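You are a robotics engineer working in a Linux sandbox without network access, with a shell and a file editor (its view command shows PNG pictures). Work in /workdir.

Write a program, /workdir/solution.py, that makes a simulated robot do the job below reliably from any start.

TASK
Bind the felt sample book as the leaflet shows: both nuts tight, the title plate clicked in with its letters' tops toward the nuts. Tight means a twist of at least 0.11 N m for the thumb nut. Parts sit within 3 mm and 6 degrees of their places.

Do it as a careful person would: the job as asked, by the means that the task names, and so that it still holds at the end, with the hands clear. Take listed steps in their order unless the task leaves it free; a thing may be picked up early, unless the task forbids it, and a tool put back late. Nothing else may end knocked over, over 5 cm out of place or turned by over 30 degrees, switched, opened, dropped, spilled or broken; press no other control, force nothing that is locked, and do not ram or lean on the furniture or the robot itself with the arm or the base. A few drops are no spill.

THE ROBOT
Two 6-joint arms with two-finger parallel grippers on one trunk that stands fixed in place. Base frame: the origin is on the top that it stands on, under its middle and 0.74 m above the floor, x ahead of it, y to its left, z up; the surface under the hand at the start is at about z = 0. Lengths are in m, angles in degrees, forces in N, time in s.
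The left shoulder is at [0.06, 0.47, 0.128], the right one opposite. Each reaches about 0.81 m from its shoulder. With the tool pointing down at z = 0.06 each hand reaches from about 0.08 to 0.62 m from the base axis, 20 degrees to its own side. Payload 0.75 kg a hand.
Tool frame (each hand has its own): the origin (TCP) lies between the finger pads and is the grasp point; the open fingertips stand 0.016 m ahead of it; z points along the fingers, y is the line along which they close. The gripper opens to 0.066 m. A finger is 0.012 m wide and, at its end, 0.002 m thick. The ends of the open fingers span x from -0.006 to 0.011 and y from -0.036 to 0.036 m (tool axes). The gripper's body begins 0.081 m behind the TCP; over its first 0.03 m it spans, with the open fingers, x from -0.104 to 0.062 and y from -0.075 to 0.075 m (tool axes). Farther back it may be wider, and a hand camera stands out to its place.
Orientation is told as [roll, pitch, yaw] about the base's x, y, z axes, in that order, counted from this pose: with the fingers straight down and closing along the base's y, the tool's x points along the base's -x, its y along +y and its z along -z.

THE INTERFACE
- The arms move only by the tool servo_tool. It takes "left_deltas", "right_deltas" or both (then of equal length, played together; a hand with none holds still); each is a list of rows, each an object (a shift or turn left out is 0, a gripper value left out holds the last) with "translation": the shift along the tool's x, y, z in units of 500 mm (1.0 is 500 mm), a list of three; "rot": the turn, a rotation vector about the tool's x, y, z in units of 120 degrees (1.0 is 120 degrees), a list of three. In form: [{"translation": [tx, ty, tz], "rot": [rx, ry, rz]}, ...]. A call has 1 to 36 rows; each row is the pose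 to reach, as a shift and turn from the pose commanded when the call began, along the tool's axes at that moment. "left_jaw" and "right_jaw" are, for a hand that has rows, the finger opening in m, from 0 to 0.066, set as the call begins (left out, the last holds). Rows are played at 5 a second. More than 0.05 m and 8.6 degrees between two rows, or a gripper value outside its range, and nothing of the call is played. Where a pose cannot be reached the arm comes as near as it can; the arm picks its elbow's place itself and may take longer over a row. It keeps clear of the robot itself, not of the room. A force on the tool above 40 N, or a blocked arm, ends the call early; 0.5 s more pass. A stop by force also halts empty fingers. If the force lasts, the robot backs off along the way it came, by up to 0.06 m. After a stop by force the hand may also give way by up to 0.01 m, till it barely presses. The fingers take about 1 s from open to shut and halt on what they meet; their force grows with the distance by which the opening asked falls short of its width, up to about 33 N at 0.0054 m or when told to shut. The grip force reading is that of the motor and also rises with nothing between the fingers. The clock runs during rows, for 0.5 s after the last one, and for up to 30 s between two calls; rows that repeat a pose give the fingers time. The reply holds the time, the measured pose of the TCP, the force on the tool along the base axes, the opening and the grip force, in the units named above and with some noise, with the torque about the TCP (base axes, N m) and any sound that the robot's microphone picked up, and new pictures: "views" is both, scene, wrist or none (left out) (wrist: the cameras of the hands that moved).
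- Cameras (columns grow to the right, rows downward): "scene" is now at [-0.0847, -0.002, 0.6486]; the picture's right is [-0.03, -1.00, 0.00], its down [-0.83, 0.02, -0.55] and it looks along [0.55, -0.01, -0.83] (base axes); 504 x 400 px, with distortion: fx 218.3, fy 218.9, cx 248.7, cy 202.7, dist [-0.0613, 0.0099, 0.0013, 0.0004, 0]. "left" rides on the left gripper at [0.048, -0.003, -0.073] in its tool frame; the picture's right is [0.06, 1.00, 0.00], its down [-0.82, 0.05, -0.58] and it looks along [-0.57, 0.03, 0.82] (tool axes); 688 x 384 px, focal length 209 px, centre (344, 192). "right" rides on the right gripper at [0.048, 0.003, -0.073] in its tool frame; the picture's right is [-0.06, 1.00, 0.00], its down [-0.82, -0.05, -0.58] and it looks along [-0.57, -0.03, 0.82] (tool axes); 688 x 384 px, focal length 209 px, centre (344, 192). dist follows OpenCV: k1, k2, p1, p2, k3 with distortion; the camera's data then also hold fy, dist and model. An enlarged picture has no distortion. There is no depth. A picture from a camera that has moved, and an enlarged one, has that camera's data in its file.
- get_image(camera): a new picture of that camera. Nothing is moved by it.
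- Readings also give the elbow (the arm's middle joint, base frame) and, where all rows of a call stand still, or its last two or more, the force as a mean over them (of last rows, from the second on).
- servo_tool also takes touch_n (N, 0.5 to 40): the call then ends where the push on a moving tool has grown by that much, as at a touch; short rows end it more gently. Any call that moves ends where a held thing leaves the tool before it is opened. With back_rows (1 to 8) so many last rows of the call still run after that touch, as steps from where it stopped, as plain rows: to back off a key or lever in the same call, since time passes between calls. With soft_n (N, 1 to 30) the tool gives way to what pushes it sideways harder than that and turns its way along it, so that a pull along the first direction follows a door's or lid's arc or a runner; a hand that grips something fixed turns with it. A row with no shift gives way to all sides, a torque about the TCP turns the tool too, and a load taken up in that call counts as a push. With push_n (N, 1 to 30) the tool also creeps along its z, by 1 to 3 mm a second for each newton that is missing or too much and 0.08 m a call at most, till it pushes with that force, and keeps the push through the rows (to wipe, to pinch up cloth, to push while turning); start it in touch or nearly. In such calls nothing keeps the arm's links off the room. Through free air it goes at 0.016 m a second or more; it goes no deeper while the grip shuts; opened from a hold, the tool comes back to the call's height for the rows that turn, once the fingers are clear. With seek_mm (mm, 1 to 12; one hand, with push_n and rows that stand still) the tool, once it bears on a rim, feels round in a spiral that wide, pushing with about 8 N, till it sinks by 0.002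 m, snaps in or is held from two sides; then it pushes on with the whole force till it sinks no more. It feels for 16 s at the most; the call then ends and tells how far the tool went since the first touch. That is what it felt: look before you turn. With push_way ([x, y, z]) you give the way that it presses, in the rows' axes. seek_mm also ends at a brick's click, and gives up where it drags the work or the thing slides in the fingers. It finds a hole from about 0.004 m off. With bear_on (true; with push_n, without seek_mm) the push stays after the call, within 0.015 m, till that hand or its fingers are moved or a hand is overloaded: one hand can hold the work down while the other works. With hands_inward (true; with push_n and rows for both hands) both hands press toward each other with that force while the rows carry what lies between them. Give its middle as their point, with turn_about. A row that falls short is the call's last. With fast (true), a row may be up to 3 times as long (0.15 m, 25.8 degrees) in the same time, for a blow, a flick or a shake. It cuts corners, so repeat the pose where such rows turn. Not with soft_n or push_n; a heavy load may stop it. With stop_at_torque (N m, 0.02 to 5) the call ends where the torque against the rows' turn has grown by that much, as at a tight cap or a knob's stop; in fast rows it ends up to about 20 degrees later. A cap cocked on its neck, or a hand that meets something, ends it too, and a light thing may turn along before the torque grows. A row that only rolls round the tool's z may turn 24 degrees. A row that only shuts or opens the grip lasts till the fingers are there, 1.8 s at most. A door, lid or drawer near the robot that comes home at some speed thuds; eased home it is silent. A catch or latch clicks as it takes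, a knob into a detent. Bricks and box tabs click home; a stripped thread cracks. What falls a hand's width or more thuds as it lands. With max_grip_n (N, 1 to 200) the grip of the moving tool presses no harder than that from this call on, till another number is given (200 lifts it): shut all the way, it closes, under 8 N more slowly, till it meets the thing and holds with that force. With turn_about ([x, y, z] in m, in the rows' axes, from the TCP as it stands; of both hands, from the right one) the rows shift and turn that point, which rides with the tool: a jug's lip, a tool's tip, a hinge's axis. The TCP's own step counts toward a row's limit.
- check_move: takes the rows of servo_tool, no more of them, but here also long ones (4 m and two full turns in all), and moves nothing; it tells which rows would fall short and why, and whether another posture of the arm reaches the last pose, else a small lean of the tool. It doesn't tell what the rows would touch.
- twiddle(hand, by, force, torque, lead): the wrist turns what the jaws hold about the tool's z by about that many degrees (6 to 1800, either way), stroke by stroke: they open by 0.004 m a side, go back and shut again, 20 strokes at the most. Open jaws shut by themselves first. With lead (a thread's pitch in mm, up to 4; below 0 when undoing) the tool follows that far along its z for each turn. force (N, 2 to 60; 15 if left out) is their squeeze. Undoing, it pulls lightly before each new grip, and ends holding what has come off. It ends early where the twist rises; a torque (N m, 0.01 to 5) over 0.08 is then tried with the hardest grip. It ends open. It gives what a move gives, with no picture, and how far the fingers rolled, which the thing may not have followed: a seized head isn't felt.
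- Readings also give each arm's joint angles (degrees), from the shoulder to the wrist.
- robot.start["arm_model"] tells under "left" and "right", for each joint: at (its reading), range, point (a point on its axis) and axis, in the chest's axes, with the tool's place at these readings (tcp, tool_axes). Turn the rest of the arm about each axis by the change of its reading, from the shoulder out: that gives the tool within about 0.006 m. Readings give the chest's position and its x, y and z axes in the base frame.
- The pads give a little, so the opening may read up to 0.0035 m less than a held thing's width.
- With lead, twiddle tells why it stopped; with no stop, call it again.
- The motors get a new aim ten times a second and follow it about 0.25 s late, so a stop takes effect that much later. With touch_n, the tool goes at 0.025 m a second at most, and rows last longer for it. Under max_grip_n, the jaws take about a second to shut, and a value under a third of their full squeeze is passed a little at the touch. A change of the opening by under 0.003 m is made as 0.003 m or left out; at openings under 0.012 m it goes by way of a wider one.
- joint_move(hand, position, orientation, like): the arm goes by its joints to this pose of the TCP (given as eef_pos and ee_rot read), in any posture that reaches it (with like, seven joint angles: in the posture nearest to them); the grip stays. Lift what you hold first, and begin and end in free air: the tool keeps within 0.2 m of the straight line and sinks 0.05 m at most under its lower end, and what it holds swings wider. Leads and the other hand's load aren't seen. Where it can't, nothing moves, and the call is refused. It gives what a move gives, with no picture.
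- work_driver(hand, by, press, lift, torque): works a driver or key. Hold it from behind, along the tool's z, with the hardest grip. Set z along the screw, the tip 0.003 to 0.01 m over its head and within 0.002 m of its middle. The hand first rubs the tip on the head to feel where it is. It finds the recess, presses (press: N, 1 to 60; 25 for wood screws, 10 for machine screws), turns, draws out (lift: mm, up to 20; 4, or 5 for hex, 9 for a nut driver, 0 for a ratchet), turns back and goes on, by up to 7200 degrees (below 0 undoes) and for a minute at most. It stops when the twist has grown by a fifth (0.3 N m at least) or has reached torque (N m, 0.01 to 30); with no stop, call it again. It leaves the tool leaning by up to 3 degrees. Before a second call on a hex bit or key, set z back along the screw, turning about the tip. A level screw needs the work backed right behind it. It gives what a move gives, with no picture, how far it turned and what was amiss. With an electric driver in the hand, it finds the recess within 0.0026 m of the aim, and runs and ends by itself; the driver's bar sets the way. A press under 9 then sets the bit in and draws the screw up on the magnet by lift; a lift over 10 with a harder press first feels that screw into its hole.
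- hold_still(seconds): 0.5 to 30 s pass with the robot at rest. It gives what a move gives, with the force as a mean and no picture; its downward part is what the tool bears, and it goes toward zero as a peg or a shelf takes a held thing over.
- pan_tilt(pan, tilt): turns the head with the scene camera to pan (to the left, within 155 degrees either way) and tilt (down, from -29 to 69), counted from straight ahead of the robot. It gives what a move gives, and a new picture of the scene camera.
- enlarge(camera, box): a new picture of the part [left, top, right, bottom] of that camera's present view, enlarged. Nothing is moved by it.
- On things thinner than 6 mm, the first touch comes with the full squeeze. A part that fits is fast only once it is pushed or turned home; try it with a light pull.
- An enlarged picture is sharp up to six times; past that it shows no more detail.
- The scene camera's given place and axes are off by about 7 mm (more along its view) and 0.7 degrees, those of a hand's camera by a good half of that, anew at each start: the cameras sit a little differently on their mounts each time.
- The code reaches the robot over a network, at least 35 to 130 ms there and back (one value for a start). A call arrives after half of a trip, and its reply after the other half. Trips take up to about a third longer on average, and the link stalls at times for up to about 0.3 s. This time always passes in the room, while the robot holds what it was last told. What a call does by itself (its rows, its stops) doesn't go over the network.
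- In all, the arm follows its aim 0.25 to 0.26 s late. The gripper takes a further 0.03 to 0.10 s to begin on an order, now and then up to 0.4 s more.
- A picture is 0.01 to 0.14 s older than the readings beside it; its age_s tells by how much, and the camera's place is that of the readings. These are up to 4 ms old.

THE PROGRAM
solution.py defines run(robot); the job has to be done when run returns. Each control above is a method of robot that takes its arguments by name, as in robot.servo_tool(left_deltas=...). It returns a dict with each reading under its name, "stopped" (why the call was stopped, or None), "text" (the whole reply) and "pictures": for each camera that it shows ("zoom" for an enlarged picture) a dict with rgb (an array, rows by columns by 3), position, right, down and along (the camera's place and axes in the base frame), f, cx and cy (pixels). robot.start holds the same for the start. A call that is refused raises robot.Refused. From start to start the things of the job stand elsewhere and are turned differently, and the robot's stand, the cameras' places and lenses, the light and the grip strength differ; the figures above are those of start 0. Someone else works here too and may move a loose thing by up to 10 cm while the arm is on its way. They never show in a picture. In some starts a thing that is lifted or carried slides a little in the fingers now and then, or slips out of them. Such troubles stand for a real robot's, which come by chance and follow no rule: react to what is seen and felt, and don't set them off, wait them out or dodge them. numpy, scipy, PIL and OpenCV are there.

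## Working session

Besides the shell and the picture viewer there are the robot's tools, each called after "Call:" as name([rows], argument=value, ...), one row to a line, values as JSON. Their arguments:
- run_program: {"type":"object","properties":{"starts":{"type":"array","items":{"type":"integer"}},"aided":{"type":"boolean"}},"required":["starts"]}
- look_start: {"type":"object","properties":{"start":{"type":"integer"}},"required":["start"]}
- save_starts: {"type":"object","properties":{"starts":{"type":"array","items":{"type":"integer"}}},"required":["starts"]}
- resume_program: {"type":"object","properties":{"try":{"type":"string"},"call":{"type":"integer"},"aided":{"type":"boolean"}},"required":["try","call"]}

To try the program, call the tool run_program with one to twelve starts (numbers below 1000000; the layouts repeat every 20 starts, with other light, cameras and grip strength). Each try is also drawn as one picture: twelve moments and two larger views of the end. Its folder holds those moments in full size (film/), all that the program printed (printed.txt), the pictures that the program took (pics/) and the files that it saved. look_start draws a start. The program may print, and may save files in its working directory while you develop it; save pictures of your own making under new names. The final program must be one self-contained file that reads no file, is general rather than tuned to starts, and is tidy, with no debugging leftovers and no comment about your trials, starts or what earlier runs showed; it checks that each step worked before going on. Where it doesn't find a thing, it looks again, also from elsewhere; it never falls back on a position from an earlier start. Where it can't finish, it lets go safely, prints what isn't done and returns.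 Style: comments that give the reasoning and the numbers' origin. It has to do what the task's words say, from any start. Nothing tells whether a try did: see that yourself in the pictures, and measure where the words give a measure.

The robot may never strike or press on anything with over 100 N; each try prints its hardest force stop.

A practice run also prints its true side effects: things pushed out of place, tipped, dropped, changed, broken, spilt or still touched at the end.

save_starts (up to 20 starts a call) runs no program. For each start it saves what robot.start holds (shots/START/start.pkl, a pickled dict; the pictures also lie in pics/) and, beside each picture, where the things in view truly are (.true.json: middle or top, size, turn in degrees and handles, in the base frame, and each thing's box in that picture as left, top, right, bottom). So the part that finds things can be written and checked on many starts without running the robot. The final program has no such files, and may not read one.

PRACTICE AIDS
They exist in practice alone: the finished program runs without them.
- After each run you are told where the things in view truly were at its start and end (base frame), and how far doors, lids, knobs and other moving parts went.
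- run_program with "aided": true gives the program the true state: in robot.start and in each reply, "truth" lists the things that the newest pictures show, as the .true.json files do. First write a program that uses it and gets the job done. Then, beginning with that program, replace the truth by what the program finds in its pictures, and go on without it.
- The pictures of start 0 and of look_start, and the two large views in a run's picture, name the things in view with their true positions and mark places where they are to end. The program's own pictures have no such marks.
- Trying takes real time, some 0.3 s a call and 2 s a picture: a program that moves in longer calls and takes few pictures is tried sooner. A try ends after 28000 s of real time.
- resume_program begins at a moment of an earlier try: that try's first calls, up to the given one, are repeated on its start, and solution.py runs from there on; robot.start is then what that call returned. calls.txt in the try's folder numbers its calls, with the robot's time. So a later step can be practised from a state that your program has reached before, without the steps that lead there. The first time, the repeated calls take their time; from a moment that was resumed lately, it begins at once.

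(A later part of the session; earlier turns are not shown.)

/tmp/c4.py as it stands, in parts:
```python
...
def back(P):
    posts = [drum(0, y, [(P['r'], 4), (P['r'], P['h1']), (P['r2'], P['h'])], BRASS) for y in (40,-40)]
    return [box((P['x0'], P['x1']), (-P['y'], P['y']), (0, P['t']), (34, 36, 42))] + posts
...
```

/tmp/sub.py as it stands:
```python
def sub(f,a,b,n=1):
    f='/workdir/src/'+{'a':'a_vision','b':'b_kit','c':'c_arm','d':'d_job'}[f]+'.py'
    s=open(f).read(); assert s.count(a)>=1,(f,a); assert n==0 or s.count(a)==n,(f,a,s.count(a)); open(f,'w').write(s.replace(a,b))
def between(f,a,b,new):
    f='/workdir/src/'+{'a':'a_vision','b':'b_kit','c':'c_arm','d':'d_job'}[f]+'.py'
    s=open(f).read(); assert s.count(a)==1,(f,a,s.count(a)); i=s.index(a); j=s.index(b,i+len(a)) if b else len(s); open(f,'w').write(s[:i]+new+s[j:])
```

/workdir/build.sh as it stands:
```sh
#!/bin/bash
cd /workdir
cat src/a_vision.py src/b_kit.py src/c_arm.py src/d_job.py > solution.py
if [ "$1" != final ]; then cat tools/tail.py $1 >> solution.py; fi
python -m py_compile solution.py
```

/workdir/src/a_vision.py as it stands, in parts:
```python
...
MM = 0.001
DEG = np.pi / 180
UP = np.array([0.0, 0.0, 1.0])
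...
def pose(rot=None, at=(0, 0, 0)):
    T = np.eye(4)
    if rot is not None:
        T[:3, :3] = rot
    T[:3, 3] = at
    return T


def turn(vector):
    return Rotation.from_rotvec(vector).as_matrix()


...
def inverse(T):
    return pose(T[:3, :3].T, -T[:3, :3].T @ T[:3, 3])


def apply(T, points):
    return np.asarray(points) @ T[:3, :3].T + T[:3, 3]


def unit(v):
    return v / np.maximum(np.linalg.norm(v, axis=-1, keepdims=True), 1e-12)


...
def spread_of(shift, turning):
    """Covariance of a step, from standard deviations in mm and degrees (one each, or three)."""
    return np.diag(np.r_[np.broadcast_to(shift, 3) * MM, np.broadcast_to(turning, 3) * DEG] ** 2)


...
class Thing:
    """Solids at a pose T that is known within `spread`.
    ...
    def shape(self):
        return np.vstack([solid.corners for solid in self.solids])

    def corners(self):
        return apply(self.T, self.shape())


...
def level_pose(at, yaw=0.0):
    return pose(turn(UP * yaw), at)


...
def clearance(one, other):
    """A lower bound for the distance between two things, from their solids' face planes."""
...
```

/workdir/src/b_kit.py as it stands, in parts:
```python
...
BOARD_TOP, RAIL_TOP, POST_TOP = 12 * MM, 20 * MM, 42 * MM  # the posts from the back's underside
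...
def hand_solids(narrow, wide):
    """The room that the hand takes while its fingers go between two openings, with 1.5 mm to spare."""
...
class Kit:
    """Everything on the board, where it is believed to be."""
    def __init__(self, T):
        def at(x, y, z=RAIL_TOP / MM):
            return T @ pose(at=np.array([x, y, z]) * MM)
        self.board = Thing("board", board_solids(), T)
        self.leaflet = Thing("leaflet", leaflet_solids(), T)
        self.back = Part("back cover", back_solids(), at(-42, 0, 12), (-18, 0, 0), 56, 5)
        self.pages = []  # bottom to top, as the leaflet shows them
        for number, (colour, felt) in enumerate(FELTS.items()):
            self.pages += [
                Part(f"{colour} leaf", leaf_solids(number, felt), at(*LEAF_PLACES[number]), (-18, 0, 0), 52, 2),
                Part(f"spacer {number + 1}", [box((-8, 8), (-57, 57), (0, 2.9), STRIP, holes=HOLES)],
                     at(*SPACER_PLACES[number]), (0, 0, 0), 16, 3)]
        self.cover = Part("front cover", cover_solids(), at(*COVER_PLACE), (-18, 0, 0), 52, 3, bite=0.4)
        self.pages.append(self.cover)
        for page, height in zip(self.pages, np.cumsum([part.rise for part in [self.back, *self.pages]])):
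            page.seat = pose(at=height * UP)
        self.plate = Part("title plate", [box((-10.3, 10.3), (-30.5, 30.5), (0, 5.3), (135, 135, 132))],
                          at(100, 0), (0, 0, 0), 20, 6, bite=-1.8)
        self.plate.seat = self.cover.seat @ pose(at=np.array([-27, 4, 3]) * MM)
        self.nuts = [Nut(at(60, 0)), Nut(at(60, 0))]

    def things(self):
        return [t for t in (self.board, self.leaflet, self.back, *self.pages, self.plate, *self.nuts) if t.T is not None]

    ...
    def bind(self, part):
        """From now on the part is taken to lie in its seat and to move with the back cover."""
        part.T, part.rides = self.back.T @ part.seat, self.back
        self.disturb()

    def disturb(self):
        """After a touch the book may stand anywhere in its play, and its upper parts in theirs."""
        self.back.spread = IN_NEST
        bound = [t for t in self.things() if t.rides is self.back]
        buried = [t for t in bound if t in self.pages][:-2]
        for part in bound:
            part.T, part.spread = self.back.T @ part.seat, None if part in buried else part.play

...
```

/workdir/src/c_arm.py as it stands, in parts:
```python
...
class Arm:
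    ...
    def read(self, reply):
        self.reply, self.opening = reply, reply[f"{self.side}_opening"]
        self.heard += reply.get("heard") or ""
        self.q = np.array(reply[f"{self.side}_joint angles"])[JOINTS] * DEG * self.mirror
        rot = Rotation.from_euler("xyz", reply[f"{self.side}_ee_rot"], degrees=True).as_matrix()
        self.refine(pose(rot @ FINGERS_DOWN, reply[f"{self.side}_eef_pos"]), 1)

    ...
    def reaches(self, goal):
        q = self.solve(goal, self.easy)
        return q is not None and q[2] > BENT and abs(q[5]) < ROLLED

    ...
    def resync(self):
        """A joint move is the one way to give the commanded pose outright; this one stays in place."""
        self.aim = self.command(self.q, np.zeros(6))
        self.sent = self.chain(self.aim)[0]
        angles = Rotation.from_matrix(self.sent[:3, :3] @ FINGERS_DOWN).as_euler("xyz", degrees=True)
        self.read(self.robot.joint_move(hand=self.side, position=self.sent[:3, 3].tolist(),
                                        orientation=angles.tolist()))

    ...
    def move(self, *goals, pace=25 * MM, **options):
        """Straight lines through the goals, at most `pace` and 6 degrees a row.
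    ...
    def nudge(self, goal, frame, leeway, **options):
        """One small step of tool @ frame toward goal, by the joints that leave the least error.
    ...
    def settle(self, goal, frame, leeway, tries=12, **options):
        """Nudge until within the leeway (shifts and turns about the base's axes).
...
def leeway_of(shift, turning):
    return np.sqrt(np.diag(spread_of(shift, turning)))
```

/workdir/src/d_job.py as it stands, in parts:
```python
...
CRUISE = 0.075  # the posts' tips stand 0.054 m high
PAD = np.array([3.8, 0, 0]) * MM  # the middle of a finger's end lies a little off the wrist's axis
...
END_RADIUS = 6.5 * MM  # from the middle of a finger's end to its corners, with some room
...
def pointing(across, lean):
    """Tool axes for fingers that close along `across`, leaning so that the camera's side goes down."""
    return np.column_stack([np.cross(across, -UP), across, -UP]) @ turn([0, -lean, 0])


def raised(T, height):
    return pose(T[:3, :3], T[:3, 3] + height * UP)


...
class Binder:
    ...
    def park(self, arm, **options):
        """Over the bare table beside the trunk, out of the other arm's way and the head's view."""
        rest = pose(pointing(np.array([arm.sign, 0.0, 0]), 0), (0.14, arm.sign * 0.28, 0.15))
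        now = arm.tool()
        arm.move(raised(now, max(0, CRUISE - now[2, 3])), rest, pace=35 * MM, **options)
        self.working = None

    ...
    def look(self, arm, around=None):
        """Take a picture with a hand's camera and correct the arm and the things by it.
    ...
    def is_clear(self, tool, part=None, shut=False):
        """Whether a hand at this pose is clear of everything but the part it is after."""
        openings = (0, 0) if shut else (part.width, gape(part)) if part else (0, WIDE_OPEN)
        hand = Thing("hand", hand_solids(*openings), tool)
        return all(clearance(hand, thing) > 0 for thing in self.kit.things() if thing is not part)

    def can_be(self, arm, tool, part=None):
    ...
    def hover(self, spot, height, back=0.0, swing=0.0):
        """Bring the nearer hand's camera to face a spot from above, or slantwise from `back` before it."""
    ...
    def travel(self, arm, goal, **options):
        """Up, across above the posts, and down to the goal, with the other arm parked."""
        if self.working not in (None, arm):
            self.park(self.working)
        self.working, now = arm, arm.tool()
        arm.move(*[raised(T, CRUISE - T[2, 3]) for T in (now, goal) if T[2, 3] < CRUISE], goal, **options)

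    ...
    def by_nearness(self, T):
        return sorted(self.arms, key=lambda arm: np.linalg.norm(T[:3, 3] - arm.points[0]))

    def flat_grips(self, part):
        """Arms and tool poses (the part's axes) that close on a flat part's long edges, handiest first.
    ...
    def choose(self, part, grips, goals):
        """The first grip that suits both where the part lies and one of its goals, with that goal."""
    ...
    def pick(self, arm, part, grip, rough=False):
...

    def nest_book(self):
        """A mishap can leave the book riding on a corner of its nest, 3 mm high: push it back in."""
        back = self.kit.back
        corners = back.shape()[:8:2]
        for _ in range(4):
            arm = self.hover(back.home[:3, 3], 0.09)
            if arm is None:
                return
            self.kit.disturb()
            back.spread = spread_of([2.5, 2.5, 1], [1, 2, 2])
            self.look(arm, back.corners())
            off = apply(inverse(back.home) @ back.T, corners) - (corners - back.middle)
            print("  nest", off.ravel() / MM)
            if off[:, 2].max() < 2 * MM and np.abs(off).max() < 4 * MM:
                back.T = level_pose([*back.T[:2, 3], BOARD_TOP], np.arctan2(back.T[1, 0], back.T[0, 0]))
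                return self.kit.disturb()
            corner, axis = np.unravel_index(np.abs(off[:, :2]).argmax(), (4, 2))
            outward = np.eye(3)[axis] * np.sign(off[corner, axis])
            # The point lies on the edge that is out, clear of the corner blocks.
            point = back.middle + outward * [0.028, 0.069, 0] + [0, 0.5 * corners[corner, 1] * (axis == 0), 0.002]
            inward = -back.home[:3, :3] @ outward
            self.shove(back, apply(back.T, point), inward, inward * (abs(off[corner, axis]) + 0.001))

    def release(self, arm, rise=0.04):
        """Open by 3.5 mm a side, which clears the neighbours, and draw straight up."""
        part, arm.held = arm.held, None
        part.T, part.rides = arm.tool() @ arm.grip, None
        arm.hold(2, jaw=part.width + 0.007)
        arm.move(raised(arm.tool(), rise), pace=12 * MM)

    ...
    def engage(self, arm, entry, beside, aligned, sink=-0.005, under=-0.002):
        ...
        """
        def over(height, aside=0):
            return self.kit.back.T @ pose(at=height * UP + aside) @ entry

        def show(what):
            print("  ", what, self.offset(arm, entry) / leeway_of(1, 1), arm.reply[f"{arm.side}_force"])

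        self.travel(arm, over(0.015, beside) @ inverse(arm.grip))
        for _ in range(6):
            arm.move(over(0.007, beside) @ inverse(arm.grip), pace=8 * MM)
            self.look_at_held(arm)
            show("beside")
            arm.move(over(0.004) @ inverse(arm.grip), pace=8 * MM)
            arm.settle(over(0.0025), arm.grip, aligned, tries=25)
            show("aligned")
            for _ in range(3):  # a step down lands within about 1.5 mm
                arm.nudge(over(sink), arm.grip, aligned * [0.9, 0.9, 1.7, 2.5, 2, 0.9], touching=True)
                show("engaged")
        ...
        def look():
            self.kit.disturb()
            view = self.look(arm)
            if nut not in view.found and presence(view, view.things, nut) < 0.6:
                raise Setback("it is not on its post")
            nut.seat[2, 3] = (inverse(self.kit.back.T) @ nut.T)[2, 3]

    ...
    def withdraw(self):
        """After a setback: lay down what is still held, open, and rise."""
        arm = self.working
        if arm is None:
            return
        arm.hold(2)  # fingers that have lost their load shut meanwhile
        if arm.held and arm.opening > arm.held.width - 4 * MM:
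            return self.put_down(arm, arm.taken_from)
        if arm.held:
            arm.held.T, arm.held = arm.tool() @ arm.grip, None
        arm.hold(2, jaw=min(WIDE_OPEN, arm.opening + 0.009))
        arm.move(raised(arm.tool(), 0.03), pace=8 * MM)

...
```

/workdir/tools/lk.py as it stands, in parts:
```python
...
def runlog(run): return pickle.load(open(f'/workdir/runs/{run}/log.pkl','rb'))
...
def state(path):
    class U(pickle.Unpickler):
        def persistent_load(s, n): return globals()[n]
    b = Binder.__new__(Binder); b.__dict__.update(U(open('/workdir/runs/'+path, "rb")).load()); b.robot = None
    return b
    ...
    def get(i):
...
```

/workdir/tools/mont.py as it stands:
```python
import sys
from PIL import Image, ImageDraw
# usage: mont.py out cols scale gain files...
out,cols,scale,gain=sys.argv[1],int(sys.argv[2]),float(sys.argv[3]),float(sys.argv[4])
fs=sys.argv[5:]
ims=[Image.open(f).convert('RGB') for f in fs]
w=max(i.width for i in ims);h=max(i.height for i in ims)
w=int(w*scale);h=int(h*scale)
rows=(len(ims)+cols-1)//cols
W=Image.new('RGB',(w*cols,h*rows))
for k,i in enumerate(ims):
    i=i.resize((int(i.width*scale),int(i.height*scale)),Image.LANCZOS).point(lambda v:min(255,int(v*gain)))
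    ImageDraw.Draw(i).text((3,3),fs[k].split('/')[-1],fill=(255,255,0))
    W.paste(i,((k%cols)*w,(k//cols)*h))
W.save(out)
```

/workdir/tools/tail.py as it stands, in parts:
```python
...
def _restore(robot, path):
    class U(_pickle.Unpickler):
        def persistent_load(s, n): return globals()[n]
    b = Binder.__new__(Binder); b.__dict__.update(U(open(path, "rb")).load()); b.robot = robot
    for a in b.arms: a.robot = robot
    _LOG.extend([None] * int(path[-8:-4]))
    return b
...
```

View /workdir/pics/m.png

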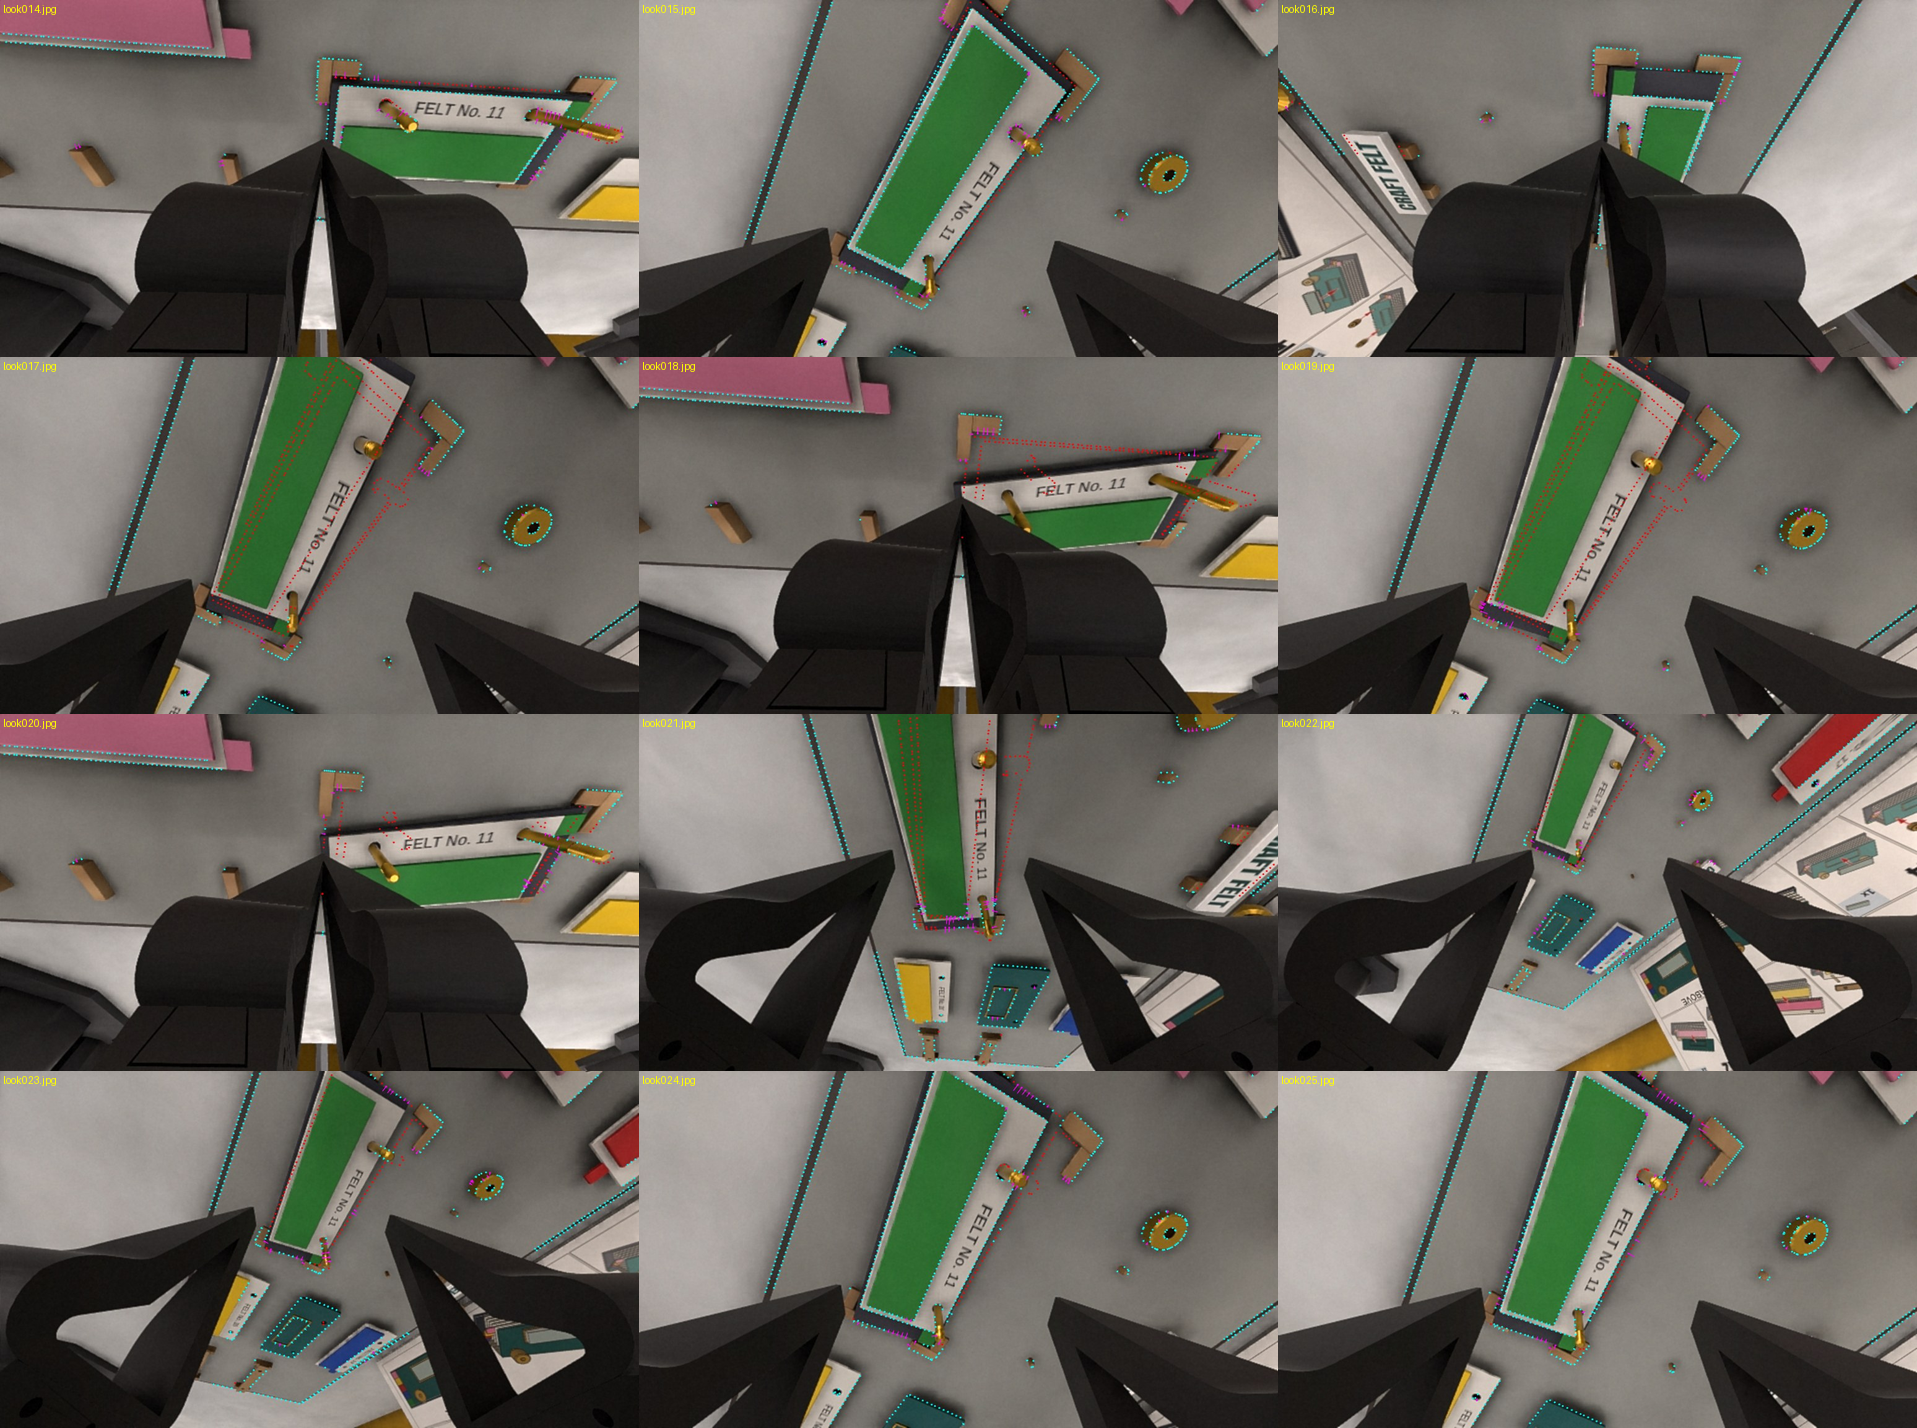

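```bash
cd /workdir && python tools/mont.py pics/m.png 2 0.9 1 runs/043_start50/look0{32,33,34,35,38,39}.jpg; cat > /tmp/q.py <<'E'
exec(open('/workdir/tools/lk.py').read())
L=runlog('043_start50')['log']
for i in list(range(108,124))+list(range(185,196)):
    n,k,r=L[i]
    print(i+1,n,len(k.get('left_deltas',[])),k.get('left_jaw'),np.array(r.get('left_eef_pos',[0]))*1e3,r.get('left_ee_rot'),r.get('left_force'),r.get('left_opening'),r.get('heard'))
E
python /tmp/q.py
```

```text
109 servo_tool 26 0.0 [335.    9.6  55. ] [0.2, 0.2, 91.1] [0.8, 0.1, -0.5] 0.0 None
110 get_image 0 None [0.] None None None None
111 servo_tool 5 None [338.1  11.   38.9] [0.1, 0.1, 91.4] [-0.3, 2.2, -1.5] 0.0 None
112 servo_tool 3 None [339.3   9.9  34.5] [0.2, 1.0, 91.8] [2.6, -3.1, 1.4] 0.0 None
113 servo_tool 3 None [338.8  11.2  34.4] [0.8, 1.0, 91.8] [4.9, -6.0, 1.7] 0.0 None
114 servo_tool 3 None [338.7  10.8  34.1] [1.0, 1.2, 91.4] [4.9, -3.6, 0.7] 0.0 None
115 servo_tool 3 None [338.2  10.5  34.3] [1.3, 1.4, 91.5] [3.4, -1.7, 0.9] 0.0 None
116 servo_tool 3 None [338.4  10.2  33.8] [1.4, 1.6, 91.4] [6.7, -6.4, 1.3] 0.0 None
117 servo_tool 3 None [338.2   9.9  33.8] [1.5, 1.8, 91.1] [6.4, -5.0, 1.6] 0.0 None
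118 servo_tool 3 None [337.8   9.5  33.9] [1.6, 2.0, 91.0] [5.4, -4.8, 0.9] 0.0 None
119 servo_tool 3 None [335.2   7.8  35.8] [1.7, 2.0, 90.8] [4.5, -5.3, 0.9] 0.0 None
120 servo_tool 4 None [331.7  10.   31.7] [-0.1, 0.0, 91.4] [3.4, -5.2, -1.2] 0.0 None
121 servo_tool 5 None [332.5   9.1  50.1] [-0.1, 0.0, 91.4] [2.1, -3.2, -0.1] 0.0 None
122 servo_tool 26 0.066 [304.   40.1 116.8] [-0.2, 0.2, -59.8] [0.6, -2.2, -0.7] 0.066 None
123 enlarge 0 None [0.] None None None None
124 servo_tool 23 0.0 [299.6 113.5  52.3] [-0.1, -0.1, -178.8] [-2.5, 2.8, -1.8] 0.0 None
186 servo_tool 29 0.0 [265.3  70.9  57.2] [-0.2, -15.0, 91.0] [2.8, -5.5, -0.2] 0.0 None
187 get_image 0 None [0.] None None None None
188 servo_tool 4 None [264.9  71.9  44.1] [-0.3, -14.9, 91.3] [-0.8, 2.2, -1.1] 0.0 None
189 servo_tool 3 None [264.3  71.   36.8] [0.2, -15.3, 91.2] [-1.6, 3.9, 0.2] 0.0 None
190 servo_tool 8 None [266.8  65.5  35.4] [0.4, -15.0, 89.7] [-3.0, -5.3, 0.5] 0.0 None
191 servo_tool 5 None [265.7  66.2  53. ] [0.4, -15.2, 89.9] [3.3, -5.7, -0.7] 0.0 None
192 servo_tool 29 0.066 [303.8  39.6 119.3] [-0.1, -0.1, -60.1] [1.3, -3.2, 0.6] 0.066 None
193 enlarge 0 None [0.] None None None None
194 servo_tool 29 0.0 [263.6  72.4  58.8] [-0.1, -15.3, 91.3] [-2.4, 5.8, -1.3] 0.0 None
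195 get_image 0 None [0.] None None None None
196 servo_tool 4 None [264.4  71.2  43.2] [-0.3, -15.2, 91.2] [-1.7, 2.5, 0.2] 0.0 None
```

View /workdir/pics/m.png

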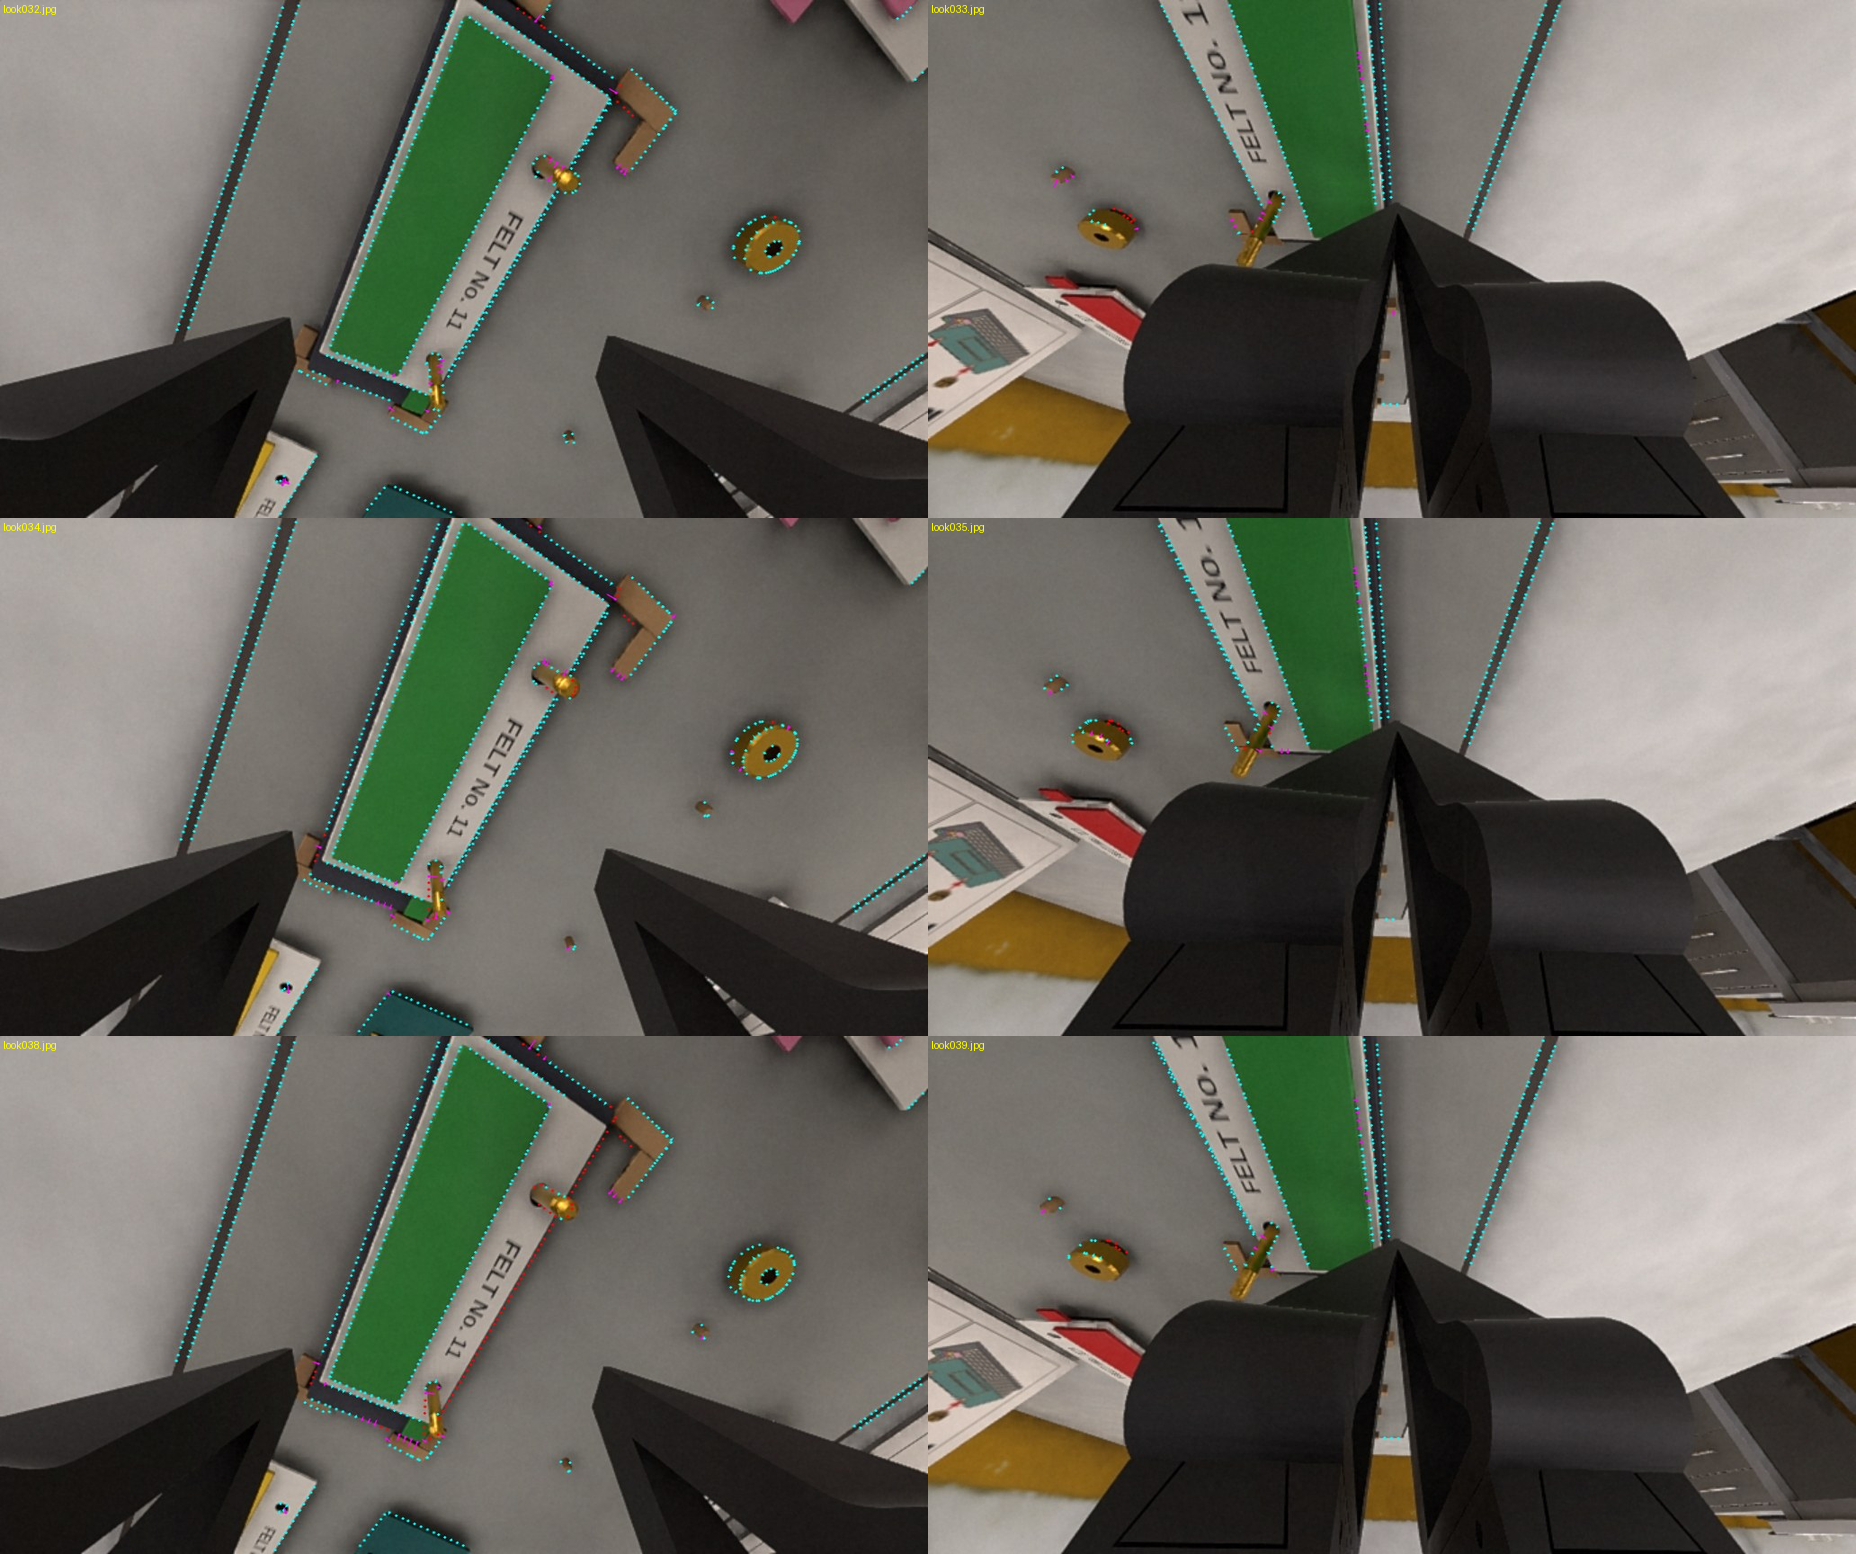

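```bash
cd /workdir && cat > /tmp/q.py <<'E'
exec(open('/workdir/tools/lk.py').read())
b=state('038_start36/state0057.pkl')
old=b.kit; b.kit=kit=Kit(old.board.T)
for n,o in zip([kit.back,*kit.pages,kit.plate,*kit.nuts],[old.back,*old.pages,old.plate,*old.nuts]):
    n.T,n.spread,n.rides=o.T,o.spread,kit.back if o.rides is old.back else None
L=runlog('042_start36')['looks']
part=kit.pages[1]
Ts=[l['things'].get('spacer 1') for l in L]
print(open('runs/042_start36/printed.txt').read()[:1500])
part.T=pose(turn([0,0,0.0]),[0.355,-0.020,0.013]); print(kit.back.T[:3,3],kit.board.T[:3,3])
middle, ground = apply(part.T, part.middle), part.corners()[:, 2].min()
across = unit(np.cross(part.T[:3, 1], UP))
level = pose(np.column_stack([across, np.cross(UP, across), UP]), [*middle[:2], ground + 1 * MM])
for distance, side in product((0.02, 0.03, 0.045), (1, -1)):
    moved = Thing(part.name, part.solids, level @ pose(at=[side * distance, 0, 0] - part.middle))
    edge = apply(part.T, part.middle - [side * part.width / 2, 0, 0])
    print(distance,side,[(t.name,round(clearance(moved,t)/MM,1)) for t in kit.things() if t is not part and clearance(moved,t)<0.002], b.is_clear(moved.T @ pose(pointing(np.array([1.0, 0, 0]), 0), part.middle), part))
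E
python /tmp/q.py
```

```text
== spacer 1
  look 0 call 109 right blur 1.0 met 0.99 of 588 back cover:62/62
  candidate [352.75 -22.25  20.  ] 2.881928
  look 1 call 111 right blur 1.0 met 0.96 of 625 back cover:61/84
  ways [(86, 0), (84, 0), (78, 3), (77, 7), (77, 5), (76, 4), (76, 5), (75, 7)] [354.9  -21.83  13.03]
spacer 1: no grip reaches it
  look 2 call 116 right blur 0.9 met 0.99 of 597 back cover:64/65
  candidate [354.15 -22.58  20.  ] 2.797764
  look 3 call 118 right blur 0.9 met 0.96 of 613 back cover:54/78
  ways [(90, 0), (88, 0), (79, 6), (78, 8), (77, 4), (76, 8), (75, 11), (75, 11)] [354.91 -21.94  13.01]
  look 4 call 120 right blur 2.8 met 0.92 of 530 back cover:128/153
  ways [(146, 0), (140, 2), (140, 2), (140, 2), (139, 2), (138, 0), (134, 2), (133, 3)] [355.07 -20.44  13.02]
  look 5 call 122 right blur 1.7 met 0.86 of 776 back cover:78/161
  nest [ 0.71 -0.82  1.29  0.21 -0.82  0.92  0.71 -0.62  1.11  0.21 -0.62  0.75]
spacer 1: no grip reaches it
  look 6 call 127 right blur 0.8 met 1.00 of 596 back cover:63/64
  candidate [352.9  -21.18  20.  ] 2.7402515
  look 7 call 129 right blur 0.9 met 0.96 of 616 back cover:54/77
  ways [(90, 0), (87, 0), (77, 6), (77, 5), (77, 11), (76, 3), (76, 4), (75, 5)] [354.88 -21.84  13.03]
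  look 8 call 131 right blur 2.4 met 0.93 of 522 back cover:111/127
  ways [(150, 0), (147, 0), (139, 2), (138, 2), (137, 3), (136, 2), (135, 3), (133, 2)] [355.04 -20.35  13.02]
  look 9 call 133 right blur 1.6 met 0.87 of 769 back cover:75/157
  nest [ 0.73 -0
[ 0.33 -0.02  0.01] [ 0.37 -0.02  0.  ]
0.02 1 [('board', np.float64(1.5))] True
0.02 -1 [('board', np.float64(-0.7)), ('back cover', np.float64(-2.9)), ('green leaf', np.float64(0.4))] False
0.03 1 [('board', np.float64(1.5))] True
0.03 -1 [('board', np.float64(1.5)), ('back cover', np.float64(-2.9)), ('green leaf', np.float64(0.5))] False
0.045 1 [('board', np.float64(-1.0))] True
0.045 -1 [('board', np.float64(1.5)), ('back cover', np.float64(-2.9)), ('green leaf', np.float64(0.5))] False
```

```bash
cd /workdir && cat >> /tmp/q.py <<'E'
side=1;distance=.02
point=apply(part.T, part.middle - [side * part.width / 2, 0, 0]); facing=side*across; way=facing*distance
print(point,facing,kit.back.T[:3,3]/MM)
for tilt, lean, arm, side in product((0, 14, -14, 28, -28), (0, 15), b.by_nearness(part.T), (1, -1)):
    rot = turn(np.cross(UP, facing) * tilt * DEG) @ pointing(side * facing, lean * DEG)
    tool = pose(rot, point - 0.003 * unit(way) - rot @ PAD + END_RADIUS * np.sin(lean * DEG) * UP)
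    end = pose(at=way + 0.003 * unit(way)) @ tool
    hand=Thing('h',hand_solids(0,0),raised(tool,1.5*MM))
    print(tilt,lean,arm.side,side,arm.reaches(tool),arm.reaches(end),[(t.name,round(float(clearance(hand,t)/MM),1)) for t in kit.things() if t is not part and clearance(hand,t)<0.0])
E
python /tmp/q.py | tail -41
```

```text
[ 0.35 -0.02  0.01] [1. 0. 0.] [333.18 -20.56  12.08]
0 0 right 1 True True [('back cover', -2.4), ('green leaf', -2.5)]
0 0 right -1 True True [('back cover', -2.4), ('green leaf', -2.5)]
0 0 left 1 True False [('back cover', -2.4), ('green leaf', -2.5)]
0 0 left -1 True True [('back cover', -2.4), ('green leaf', -2.5)]
0 15 right 1 False False [('back cover', -2.4), ('green leaf', -5.0)]
0 15 right -1 True True [('back cover', -2.4), ('green leaf', -5.0)]
0 15 left 1 True True [('back cover', -2.4), ('green leaf', -5.0)]
0 15 left -1 False False [('back cover', -2.4), ('green leaf', -5.0)]
14 0 right 1 True False [('back cover', -2.1), ('green leaf', -1.2)]
14 0 right -1 True False [('back cover', -2.1), ('green leaf', -1.2)]
14 0 left 1 False False [('back cover', -2.1), ('green leaf', -1.2)]
14 0 left -1 False False [('back cover', -2.1), ('green leaf', -1.2)]
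14 15 right 1 False False [('back cover', -2.3), ('green leaf', -4.9)]
14 15 right -1 True True [('back cover', -2.3), ('green leaf', -4.9)]
14 15 left 1 True True [('back cover', -2.3), ('green leaf', -4.9)]
14 15 left -1 False False [('back cover', -2.3), ('green leaf', -4.9)]
-14 0 right 1 False True [('back cover', -3.1), ('green leaf', -3.9)]
-14 0 right -1 True True [('back cover', -3.1), ('green leaf', -3.9)]
-14 0 left 1 True True [('back cover', -3.1), ('green leaf', -3.9)]
-14 0 left -1 True True [('back cover', -3.1), ('green leaf', -3.9)]
-14 15 right 1 False True [('back cover', -3.0), ('green leaf', -5.6)]
-14 15 right -1 True True [('back cover', -3.0), ('green leaf', -5.7)]
-14 15 left 1 True True [('back cover', -3.0), ('green leaf', -5.6)]
-14 15 left -1 False False [('back cover', -3.0), ('green leaf', -5.7)]
28 0 right 1 False False [('back cover', -1.8), ('green leaf', -0.1)]
28 0 right -1 False False [('back cover', -1.8), ('green leaf', -0.1)]
28 0 left 1 False False [('back cover', -1.8), ('green leaf', -0.1)]
28 0 left -1 False False [('back cover', -1.8), ('green leaf', -0.1)]
28 15 right 1 False False [('back cover', -2.2), ('green leaf', -0.9)]
28 15 right -1 True True [('back cover', -2.2), ('green leaf', -0.9)]
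28 15 left 1 True False [('back cover', -2.2), ('green leaf', -0.9)]
28 15 left -1 False False [('back cover', -2.2), ('green leaf', -0.9)]
-28 0 right 1 False False [('back cover', -3.8), ('green leaf', -5.2)]
-28 0 right -1 True True [('back cover', -3.8), ('green leaf', -5.2)]
-28 0 left 1 True True [('back cover', -3.8), ('green leaf', -5.2)]
-28 0 left -1 False False [('back cover', -3.8), ('green leaf', -5.2)]
-28 15 right 1 False False [('back cover', -3.6), ('green leaf', -6.2)]
-28 15 right -1 True True [('back cover', -3.6), ('green leaf', -6.2)]
-28 15 left 1 True True [('back cover', -3.6), ('green leaf', -6.2)]
-28 15 left -1 False False [('back cover', -3.6), ('green leaf', -6.2)]
```

```bash
cd /workdir && cp -r src /tmp/src_v5 && cat > /tmp/e.py <<'E'
exec(open('/tmp/sub.py').read())
between('d','    def nest_book(self):','    def release(self','''    def nest_book(self):
        """A mishap can drag the book onto the 3 mm high corners of its nest: lift it back in."""
        back = self.kit.back
        nest = back.home @ pose(at=-back.middle)
        for _ in range(4):
            arm = self.hover(back.home[:3, 3], 0.09)
            for doubt in (6, 2):
                self.kit.disturb()
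                back.spread = spread_of([doubt, doubt, 1], [1, 2, 0.7 * doubt])
                self.look(arm, back.corners())
            off = (back.corners() - apply(nest, back.shape()))[:8]
            print("  nest", off[::2].ravel() / MM)
            if np.abs(off[:, :2]).max() < 1.3 * MM and off[:, 2].max() < 2.5 * MM:
                back.T = level_pose([*back.T[:2, 3], BOARD_TOP], np.arctan2(back.T[1, 0], back.T[0, 0]))
                return self.kit.disturb()
            plan = self.choose(back, self.flat_grips(back), lambda arm, grip: [nest])
            if plan is None:
                return
            arm, grip, _ = plan
            self.pick(arm, back, grip)
            arm.move(raised(arm.tool(), 0.006), raised(nest, 0.006) @ inverse(arm.grip), pace=3 * MM)
            aligned = leeway_of([0.35, 0.35, 1], [0.6, 1.5, 0.25])
            arm.settle(raised(nest, 0.005), arm.grip, aligned, tries=20)
            arm.nudge(raised(nest, -0.001), arm.grip, aligned, touching=True)
            self.release(arm)

''')
sub('d','''        self.working, now = arm, arm.tool()
        arm.move(''','''        self.working = arm
        if "jaw" in options and arm.tool()[2, 3] < CRUISE - 0.015:  # fingers must not move beside a post
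            arm.move(raised(arm.tool(), CRUISE - arm.tool()[2, 3]))
        now = arm.tool()
        arm.move(''')
sub('b','''(-18, 0, 0), 56, 5)''','''(-18, 0, 0), 56, 5, bite=-1)''')
E
python /tmp/e.py; tail -3 runs/043_start50/calls.txt; cat > /tmp/x51.py <<'E'
def _run(robot):
    b = _restore(robot, '/workdir/runs/043_start50/state0081.pkl'); old = b.kit; b.kit = kit = Kit(old.board.T)
    for n, o in zip(kit.nuts, old.nuts): n.T, n.spread = o.T, o.spread
    for a in b.arms: a.read(robot.start); a.resync()
    b.working = b.arms[0]
    kit.bind(kit.pages[0])
    b.nest_book(); b.park(b.working)
E
./build.sh /tmp/x51.py
```

```text
216 382.9 s servo_tool
217 383.0 s enlarge
218 390.2 s servo_tool
```

```bash
cd /workdir && cat > /tmp/e.py <<'E'
exec(open('/tmp/sub.py').read())
sub('d','''            arm.held.T, arm.held = arm.tool() @ arm.grip, None
''','''            arm.held.T, arm.held.rides, arm.held = arm.tool() @ arm.grip, None, None
''')
E
python /tmp/e.py; ./build.sh /tmp/x51.py
```

```text
(no output)
```

Call:
resume_program(try="043_start50", call=217)

```text
start 50: the program ran to its end; ended at 397 s after 7 calls; force stops 0; side effects: none; picture: runs/044_start50/film.png
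truly, at the start (base frame, m): green sample leaf middle [0.275, 0.214, 0.022], turned -90.0 degrees; spacer strip middle [0.275, 0.375, 0.022], turned -90.0 degrees; blue sample leaf middle [0.455, -0.136, 0.022], turned -90.0 degrees; spacer strip middle [0.365, 0.375, 0.022], turned -90.0 degrees; red sample leaf middle [0.455, 0.214, 0.022], turned -90.0 degrees; spacer strip middle [0.455, 0.375, 0.022], turned -90.0 degrees; yellow sample leaf middle [0.275, -0.136, 0.022], turned -90.0 degrees; spacer strip middle [0.275, -0.295, 0.022], turned -90.0 degrees; pink sample leaf middle [0.365, 0.214, 0.022], turned -90.0 degrees; spacer strip middle [0.365, -0.295, 0.022], turned -90.0 degrees; front cover middle [0.365, -0.131, 0.023], turned -90.0 degrees; thumb nut middle [0.524, -0.004, 0.011], turned 2.0 degrees; thumb nut middle [0.397, 0.106, 0.019], turned 6.0 degrees; title plate middle [0.465, 0.04, 0.023], turned -90.0 degrees; back cover middle [0.305, 0.04, 0.033], turned -90.0 degrees; sample book kit board middle [0.365, 0.04, 0.01], turned -90.0 degrees
truly, at the end (base frame, m): green sample leaf middle [0.3, 0.039, 0.021], turned -84.0 degrees; spacer strip middle [0.275, 0.375, 0.022], turned -90.0 degrees; blue sample leaf middle [0.455, -0.136, 0.022], turned -90.0 degrees; spacer strip middle [0.365, 0.375, 0.022], turned -90.0 degrees; red sample leaf middle [0.455, 0.214, 0.022], turned -90.0 degrees; spacer strip middle [0.455, 0.375, 0.022], turned -90.0 degrees; yellow sample leaf middle [0.275, -0.136, 0.022], turned -90.0 degrees; spacer strip middle [0.275, -0.295, 0.022], turned -90.0 degrees; pink sample leaf middle [0.365, 0.214, 0.022], turned -90.0 degrees; spacer strip middle [0.365, -0.295, 0.022], turned -90.0 degrees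; front cover middle [0.365, -0.131, 0.023], turned -90.0 degrees; thumb nut middle [0.524, -0.004, 0.011], turned 2.0 degrees; thumb nut middle [0.397, 0.106, 0.019], turned 6.0 degrees; title plate middle [0.465, 0.04, 0.023], turned -90.0 degrees; back cover middle [0.3, 0.041, 0.035], turned -84.0 degrees; sample book kit board middle [0.365, 0.04, 0.01], turned -90.0 degrees
  look 0 call 86 left blur 1.8 met 0.94 of 679 back cover:134/165 thumb nut:58/59 thumb nut:0/0
  look 1 call 87 left blur 0.7 met 0.95 of 678 back cover:131/156 thumb nut:53/54 thumb nut:0/0
  nest [  1.36  -2.07   3.5  -12.83  -2.8    4.81   1.02   3.71   1.47 -13.16   2.97   2.78]
real 7 cpu 2
```

```bash
cd /workdir && cat > /tmp/e.py <<'E'
exec(open('/tmp/sub.py').read())
sub('d','''        return all(clearance(hand, thing) > 0 for thing in self.kit.things() if thing is not part)
''','''        others = [thing for thing in self.kit.things() if part is None or part not in (thing, thing.rides)]
        return all(clearance(hand, thing) > 0 for thing in others)
''')
E
python /tmp/e.py; ./build.sh /tmp/x51.py
```

```text
(no output)
```

Call:
resume_program(try="043_start50", call=217)

```text
start 50: the program ran to its end; ended at 501 s after 88 calls; force stops 0; side effects: none; picture: runs/045_start50/film.png
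truly, at the start (base frame, m): green sample leaf middle [0.275, 0.214, 0.022], turned -90.0 degrees; spacer strip middle [0.275, 0.375, 0.022], turned -90.0 degrees; blue sample leaf middle [0.455, -0.136, 0.022], turned -90.0 degrees; spacer strip middle [0.365, 0.375, 0.022], turned -90.0 degrees; red sample leaf middle [0.455, 0.214, 0.022], turned -90.0 degrees; spacer strip middle [0.455, 0.375, 0.022], turned -90.0 degrees; yellow sample leaf middle [0.275, -0.136, 0.022], turned -90.0 degrees; spacer strip middle [0.275, -0.295, 0.022], turned -90.0 degrees; pink sample leaf middle [0.365, 0.214, 0.022], turned -90.0 degrees; spacer strip middle [0.365, -0.295, 0.022], turned -90.0 degrees; front cover middle [0.365, -0.131, 0.023], turned -90.0 degrees; thumb nut middle [0.524, -0.004, 0.011], turned 2.0 degrees; thumb nut middle [0.397, 0.106, 0.019], turned 6.0 degrees; title plate middle [0.465, 0.04, 0.023], turned -90.0 degrees; back cover middle [0.305, 0.04, 0.033], turned -90.0 degrees; sample book kit board middle [0.365, 0.04, 0.01], turned -90.0 degrees
truly, at the end (base frame, m): green sample leaf middle [0.304, 0.037, 0.019], turned -90.0 degrees; spacer strip middle [0.275, 0.375, 0.022], turned -90.0 degrees; blue sample leaf middle [0.455, -0.136, 0.022], turned -90.0 degrees; spacer strip middle [0.365, 0.375, 0.022], turned -90.0 degrees; red sample leaf middle [0.455, 0.214, 0.022], turned -90.0 degrees; spacer strip middle [0.455, 0.375, 0.022], turned -90.0 degrees; yellow sample leaf middle [0.275, -0.136, 0.022], turned -90.0 degrees; spacer strip middle [0.275, -0.295, 0.022], turned -90.0 degrees; pink sample leaf middle [0.365, 0.214, 0.022], turned -90.0 degrees; spacer strip middle [0.365, -0.295, 0.022], turned -90.0 degrees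; front cover middle [0.365, -0.131, 0.023], turned -90.0 degrees; thumb nut middle [0.524, -0.004, 0.011], turned 2.0 degrees; thumb nut middle [0.397, 0.106, 0.019], turned 6.0 degrees; title plate middle [0.465, 0.04, 0.023], turned -90.0 degrees; back cover middle [0.305, 0.04, 0.033], turned -90.0 degrees; sample book kit board middle [0.365, 0.04, 0.01], turned -90.0 degrees
  look 0 call 86 left blur 1.7 met 0.96 of 676 back cover:141/165 thumb nut:59/59 thumb nut:0/0
  look 1 call 87 left blur 0.7 met 0.95 of 663 back cover:129/153 thumb nut:58/58 thumb nut:0/0
  nest [  1.37  -1.98   3.6  -12.83  -2.72   4.71   1.03   3.8    1.52 -13.17   3.06   2.63]
  look 2 call 89 left blur 1.1 met 0.97 of 595 back cover:77/85 thumb nut:43/43 thumb nut:7/14
  shut 0.0548 [ -18.81   -3.3     3.75 1000.  ]
  look 3 call 102 left blur 1.6 met 0.96 of 692 back cover:140/163 thumb nut:60/60 thumb nut:0/0
  look 4 call 103 left blur 0.7 met 0.95 of 705 back cover:138/166 thumb nut:58/58 thumb nut:0/0
  nest [ 1.15  0.11  0.02 -0.25  0.09  1.62  1.14  0.66  1.17 -0.26  0.64  2.77]
  look 5 call 105 left blur 1.0 met 0.95 of 629 back cover:78/86 thumb nut:0/0 thumb nut:9/25
  shut 0.0548 [ -18.32   -2.6     3.91 1000.  ]
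  look 6 call 138 left blur 1.6 met 0.93 of 735 back cover:117/167 thumb nut:58/59 thumb nut:0/0
  look 7 call 139 left blur 0.8 met 0.93 of 742 back cover:126/176 thumb nut:63/63 thumb nut:0/0
  nest [ 2.04  0.88  0.4   6.39  0.8   1.44  1.91 -0.91  3.68  6.27 -0.98  4.72]
  look 8 call 141 left blur 1.0 met 0.95 of 630 back cover:83/86 thumb nut:0/0 thumb nut:5/22
  shut 0.0548 [ -18.96   -3.25    3.38 1000.  ]
  look 9 call 167 left blur 1.6 met 0.89 of 690 back cover:98/168 thumb nut:61/61 thumb nut:0/0
  look 10 call 168 left blur 0.7 met 0.88 of 681 back cover:87/167 thumb nut:59/59 thumb nut:0/0
  nest [ 0.34 -0.66 -0.12 -0.82 -0.67  0.84  0.33 -0.2   0.96 -0.83 -0.21  1.92]
real 60 cpu 4
```

```bash
cd /workdir && cat > /tmp/e.py <<'E'
exec(open('/tmp/sub.py').read())
sub('d','''        for _ in range(4):
            arm = self.hover(back.home''','''        for _ in range(6):
            arm = self.hover(back.home''')
sub('d','''arm.move(raised(arm.tool(), 0.006), raised(nest, 0.006) @ inverse(arm.grip), pace=3 * MM)''','''arm.move(raised(arm.tool(), 0.009), raised(nest, 0.009) @ inverse(arm.grip), pace=4 * MM)''')
sub('d','''arm.settle(raised(nest, 0.005), arm.grip, aligned, tries=20)''','''arm.settle(raised(nest, 0.006), arm.grip, aligned, tries=20)''')
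E
python /tmp/e.py; ./build.sh
```

```text
(no output)
```

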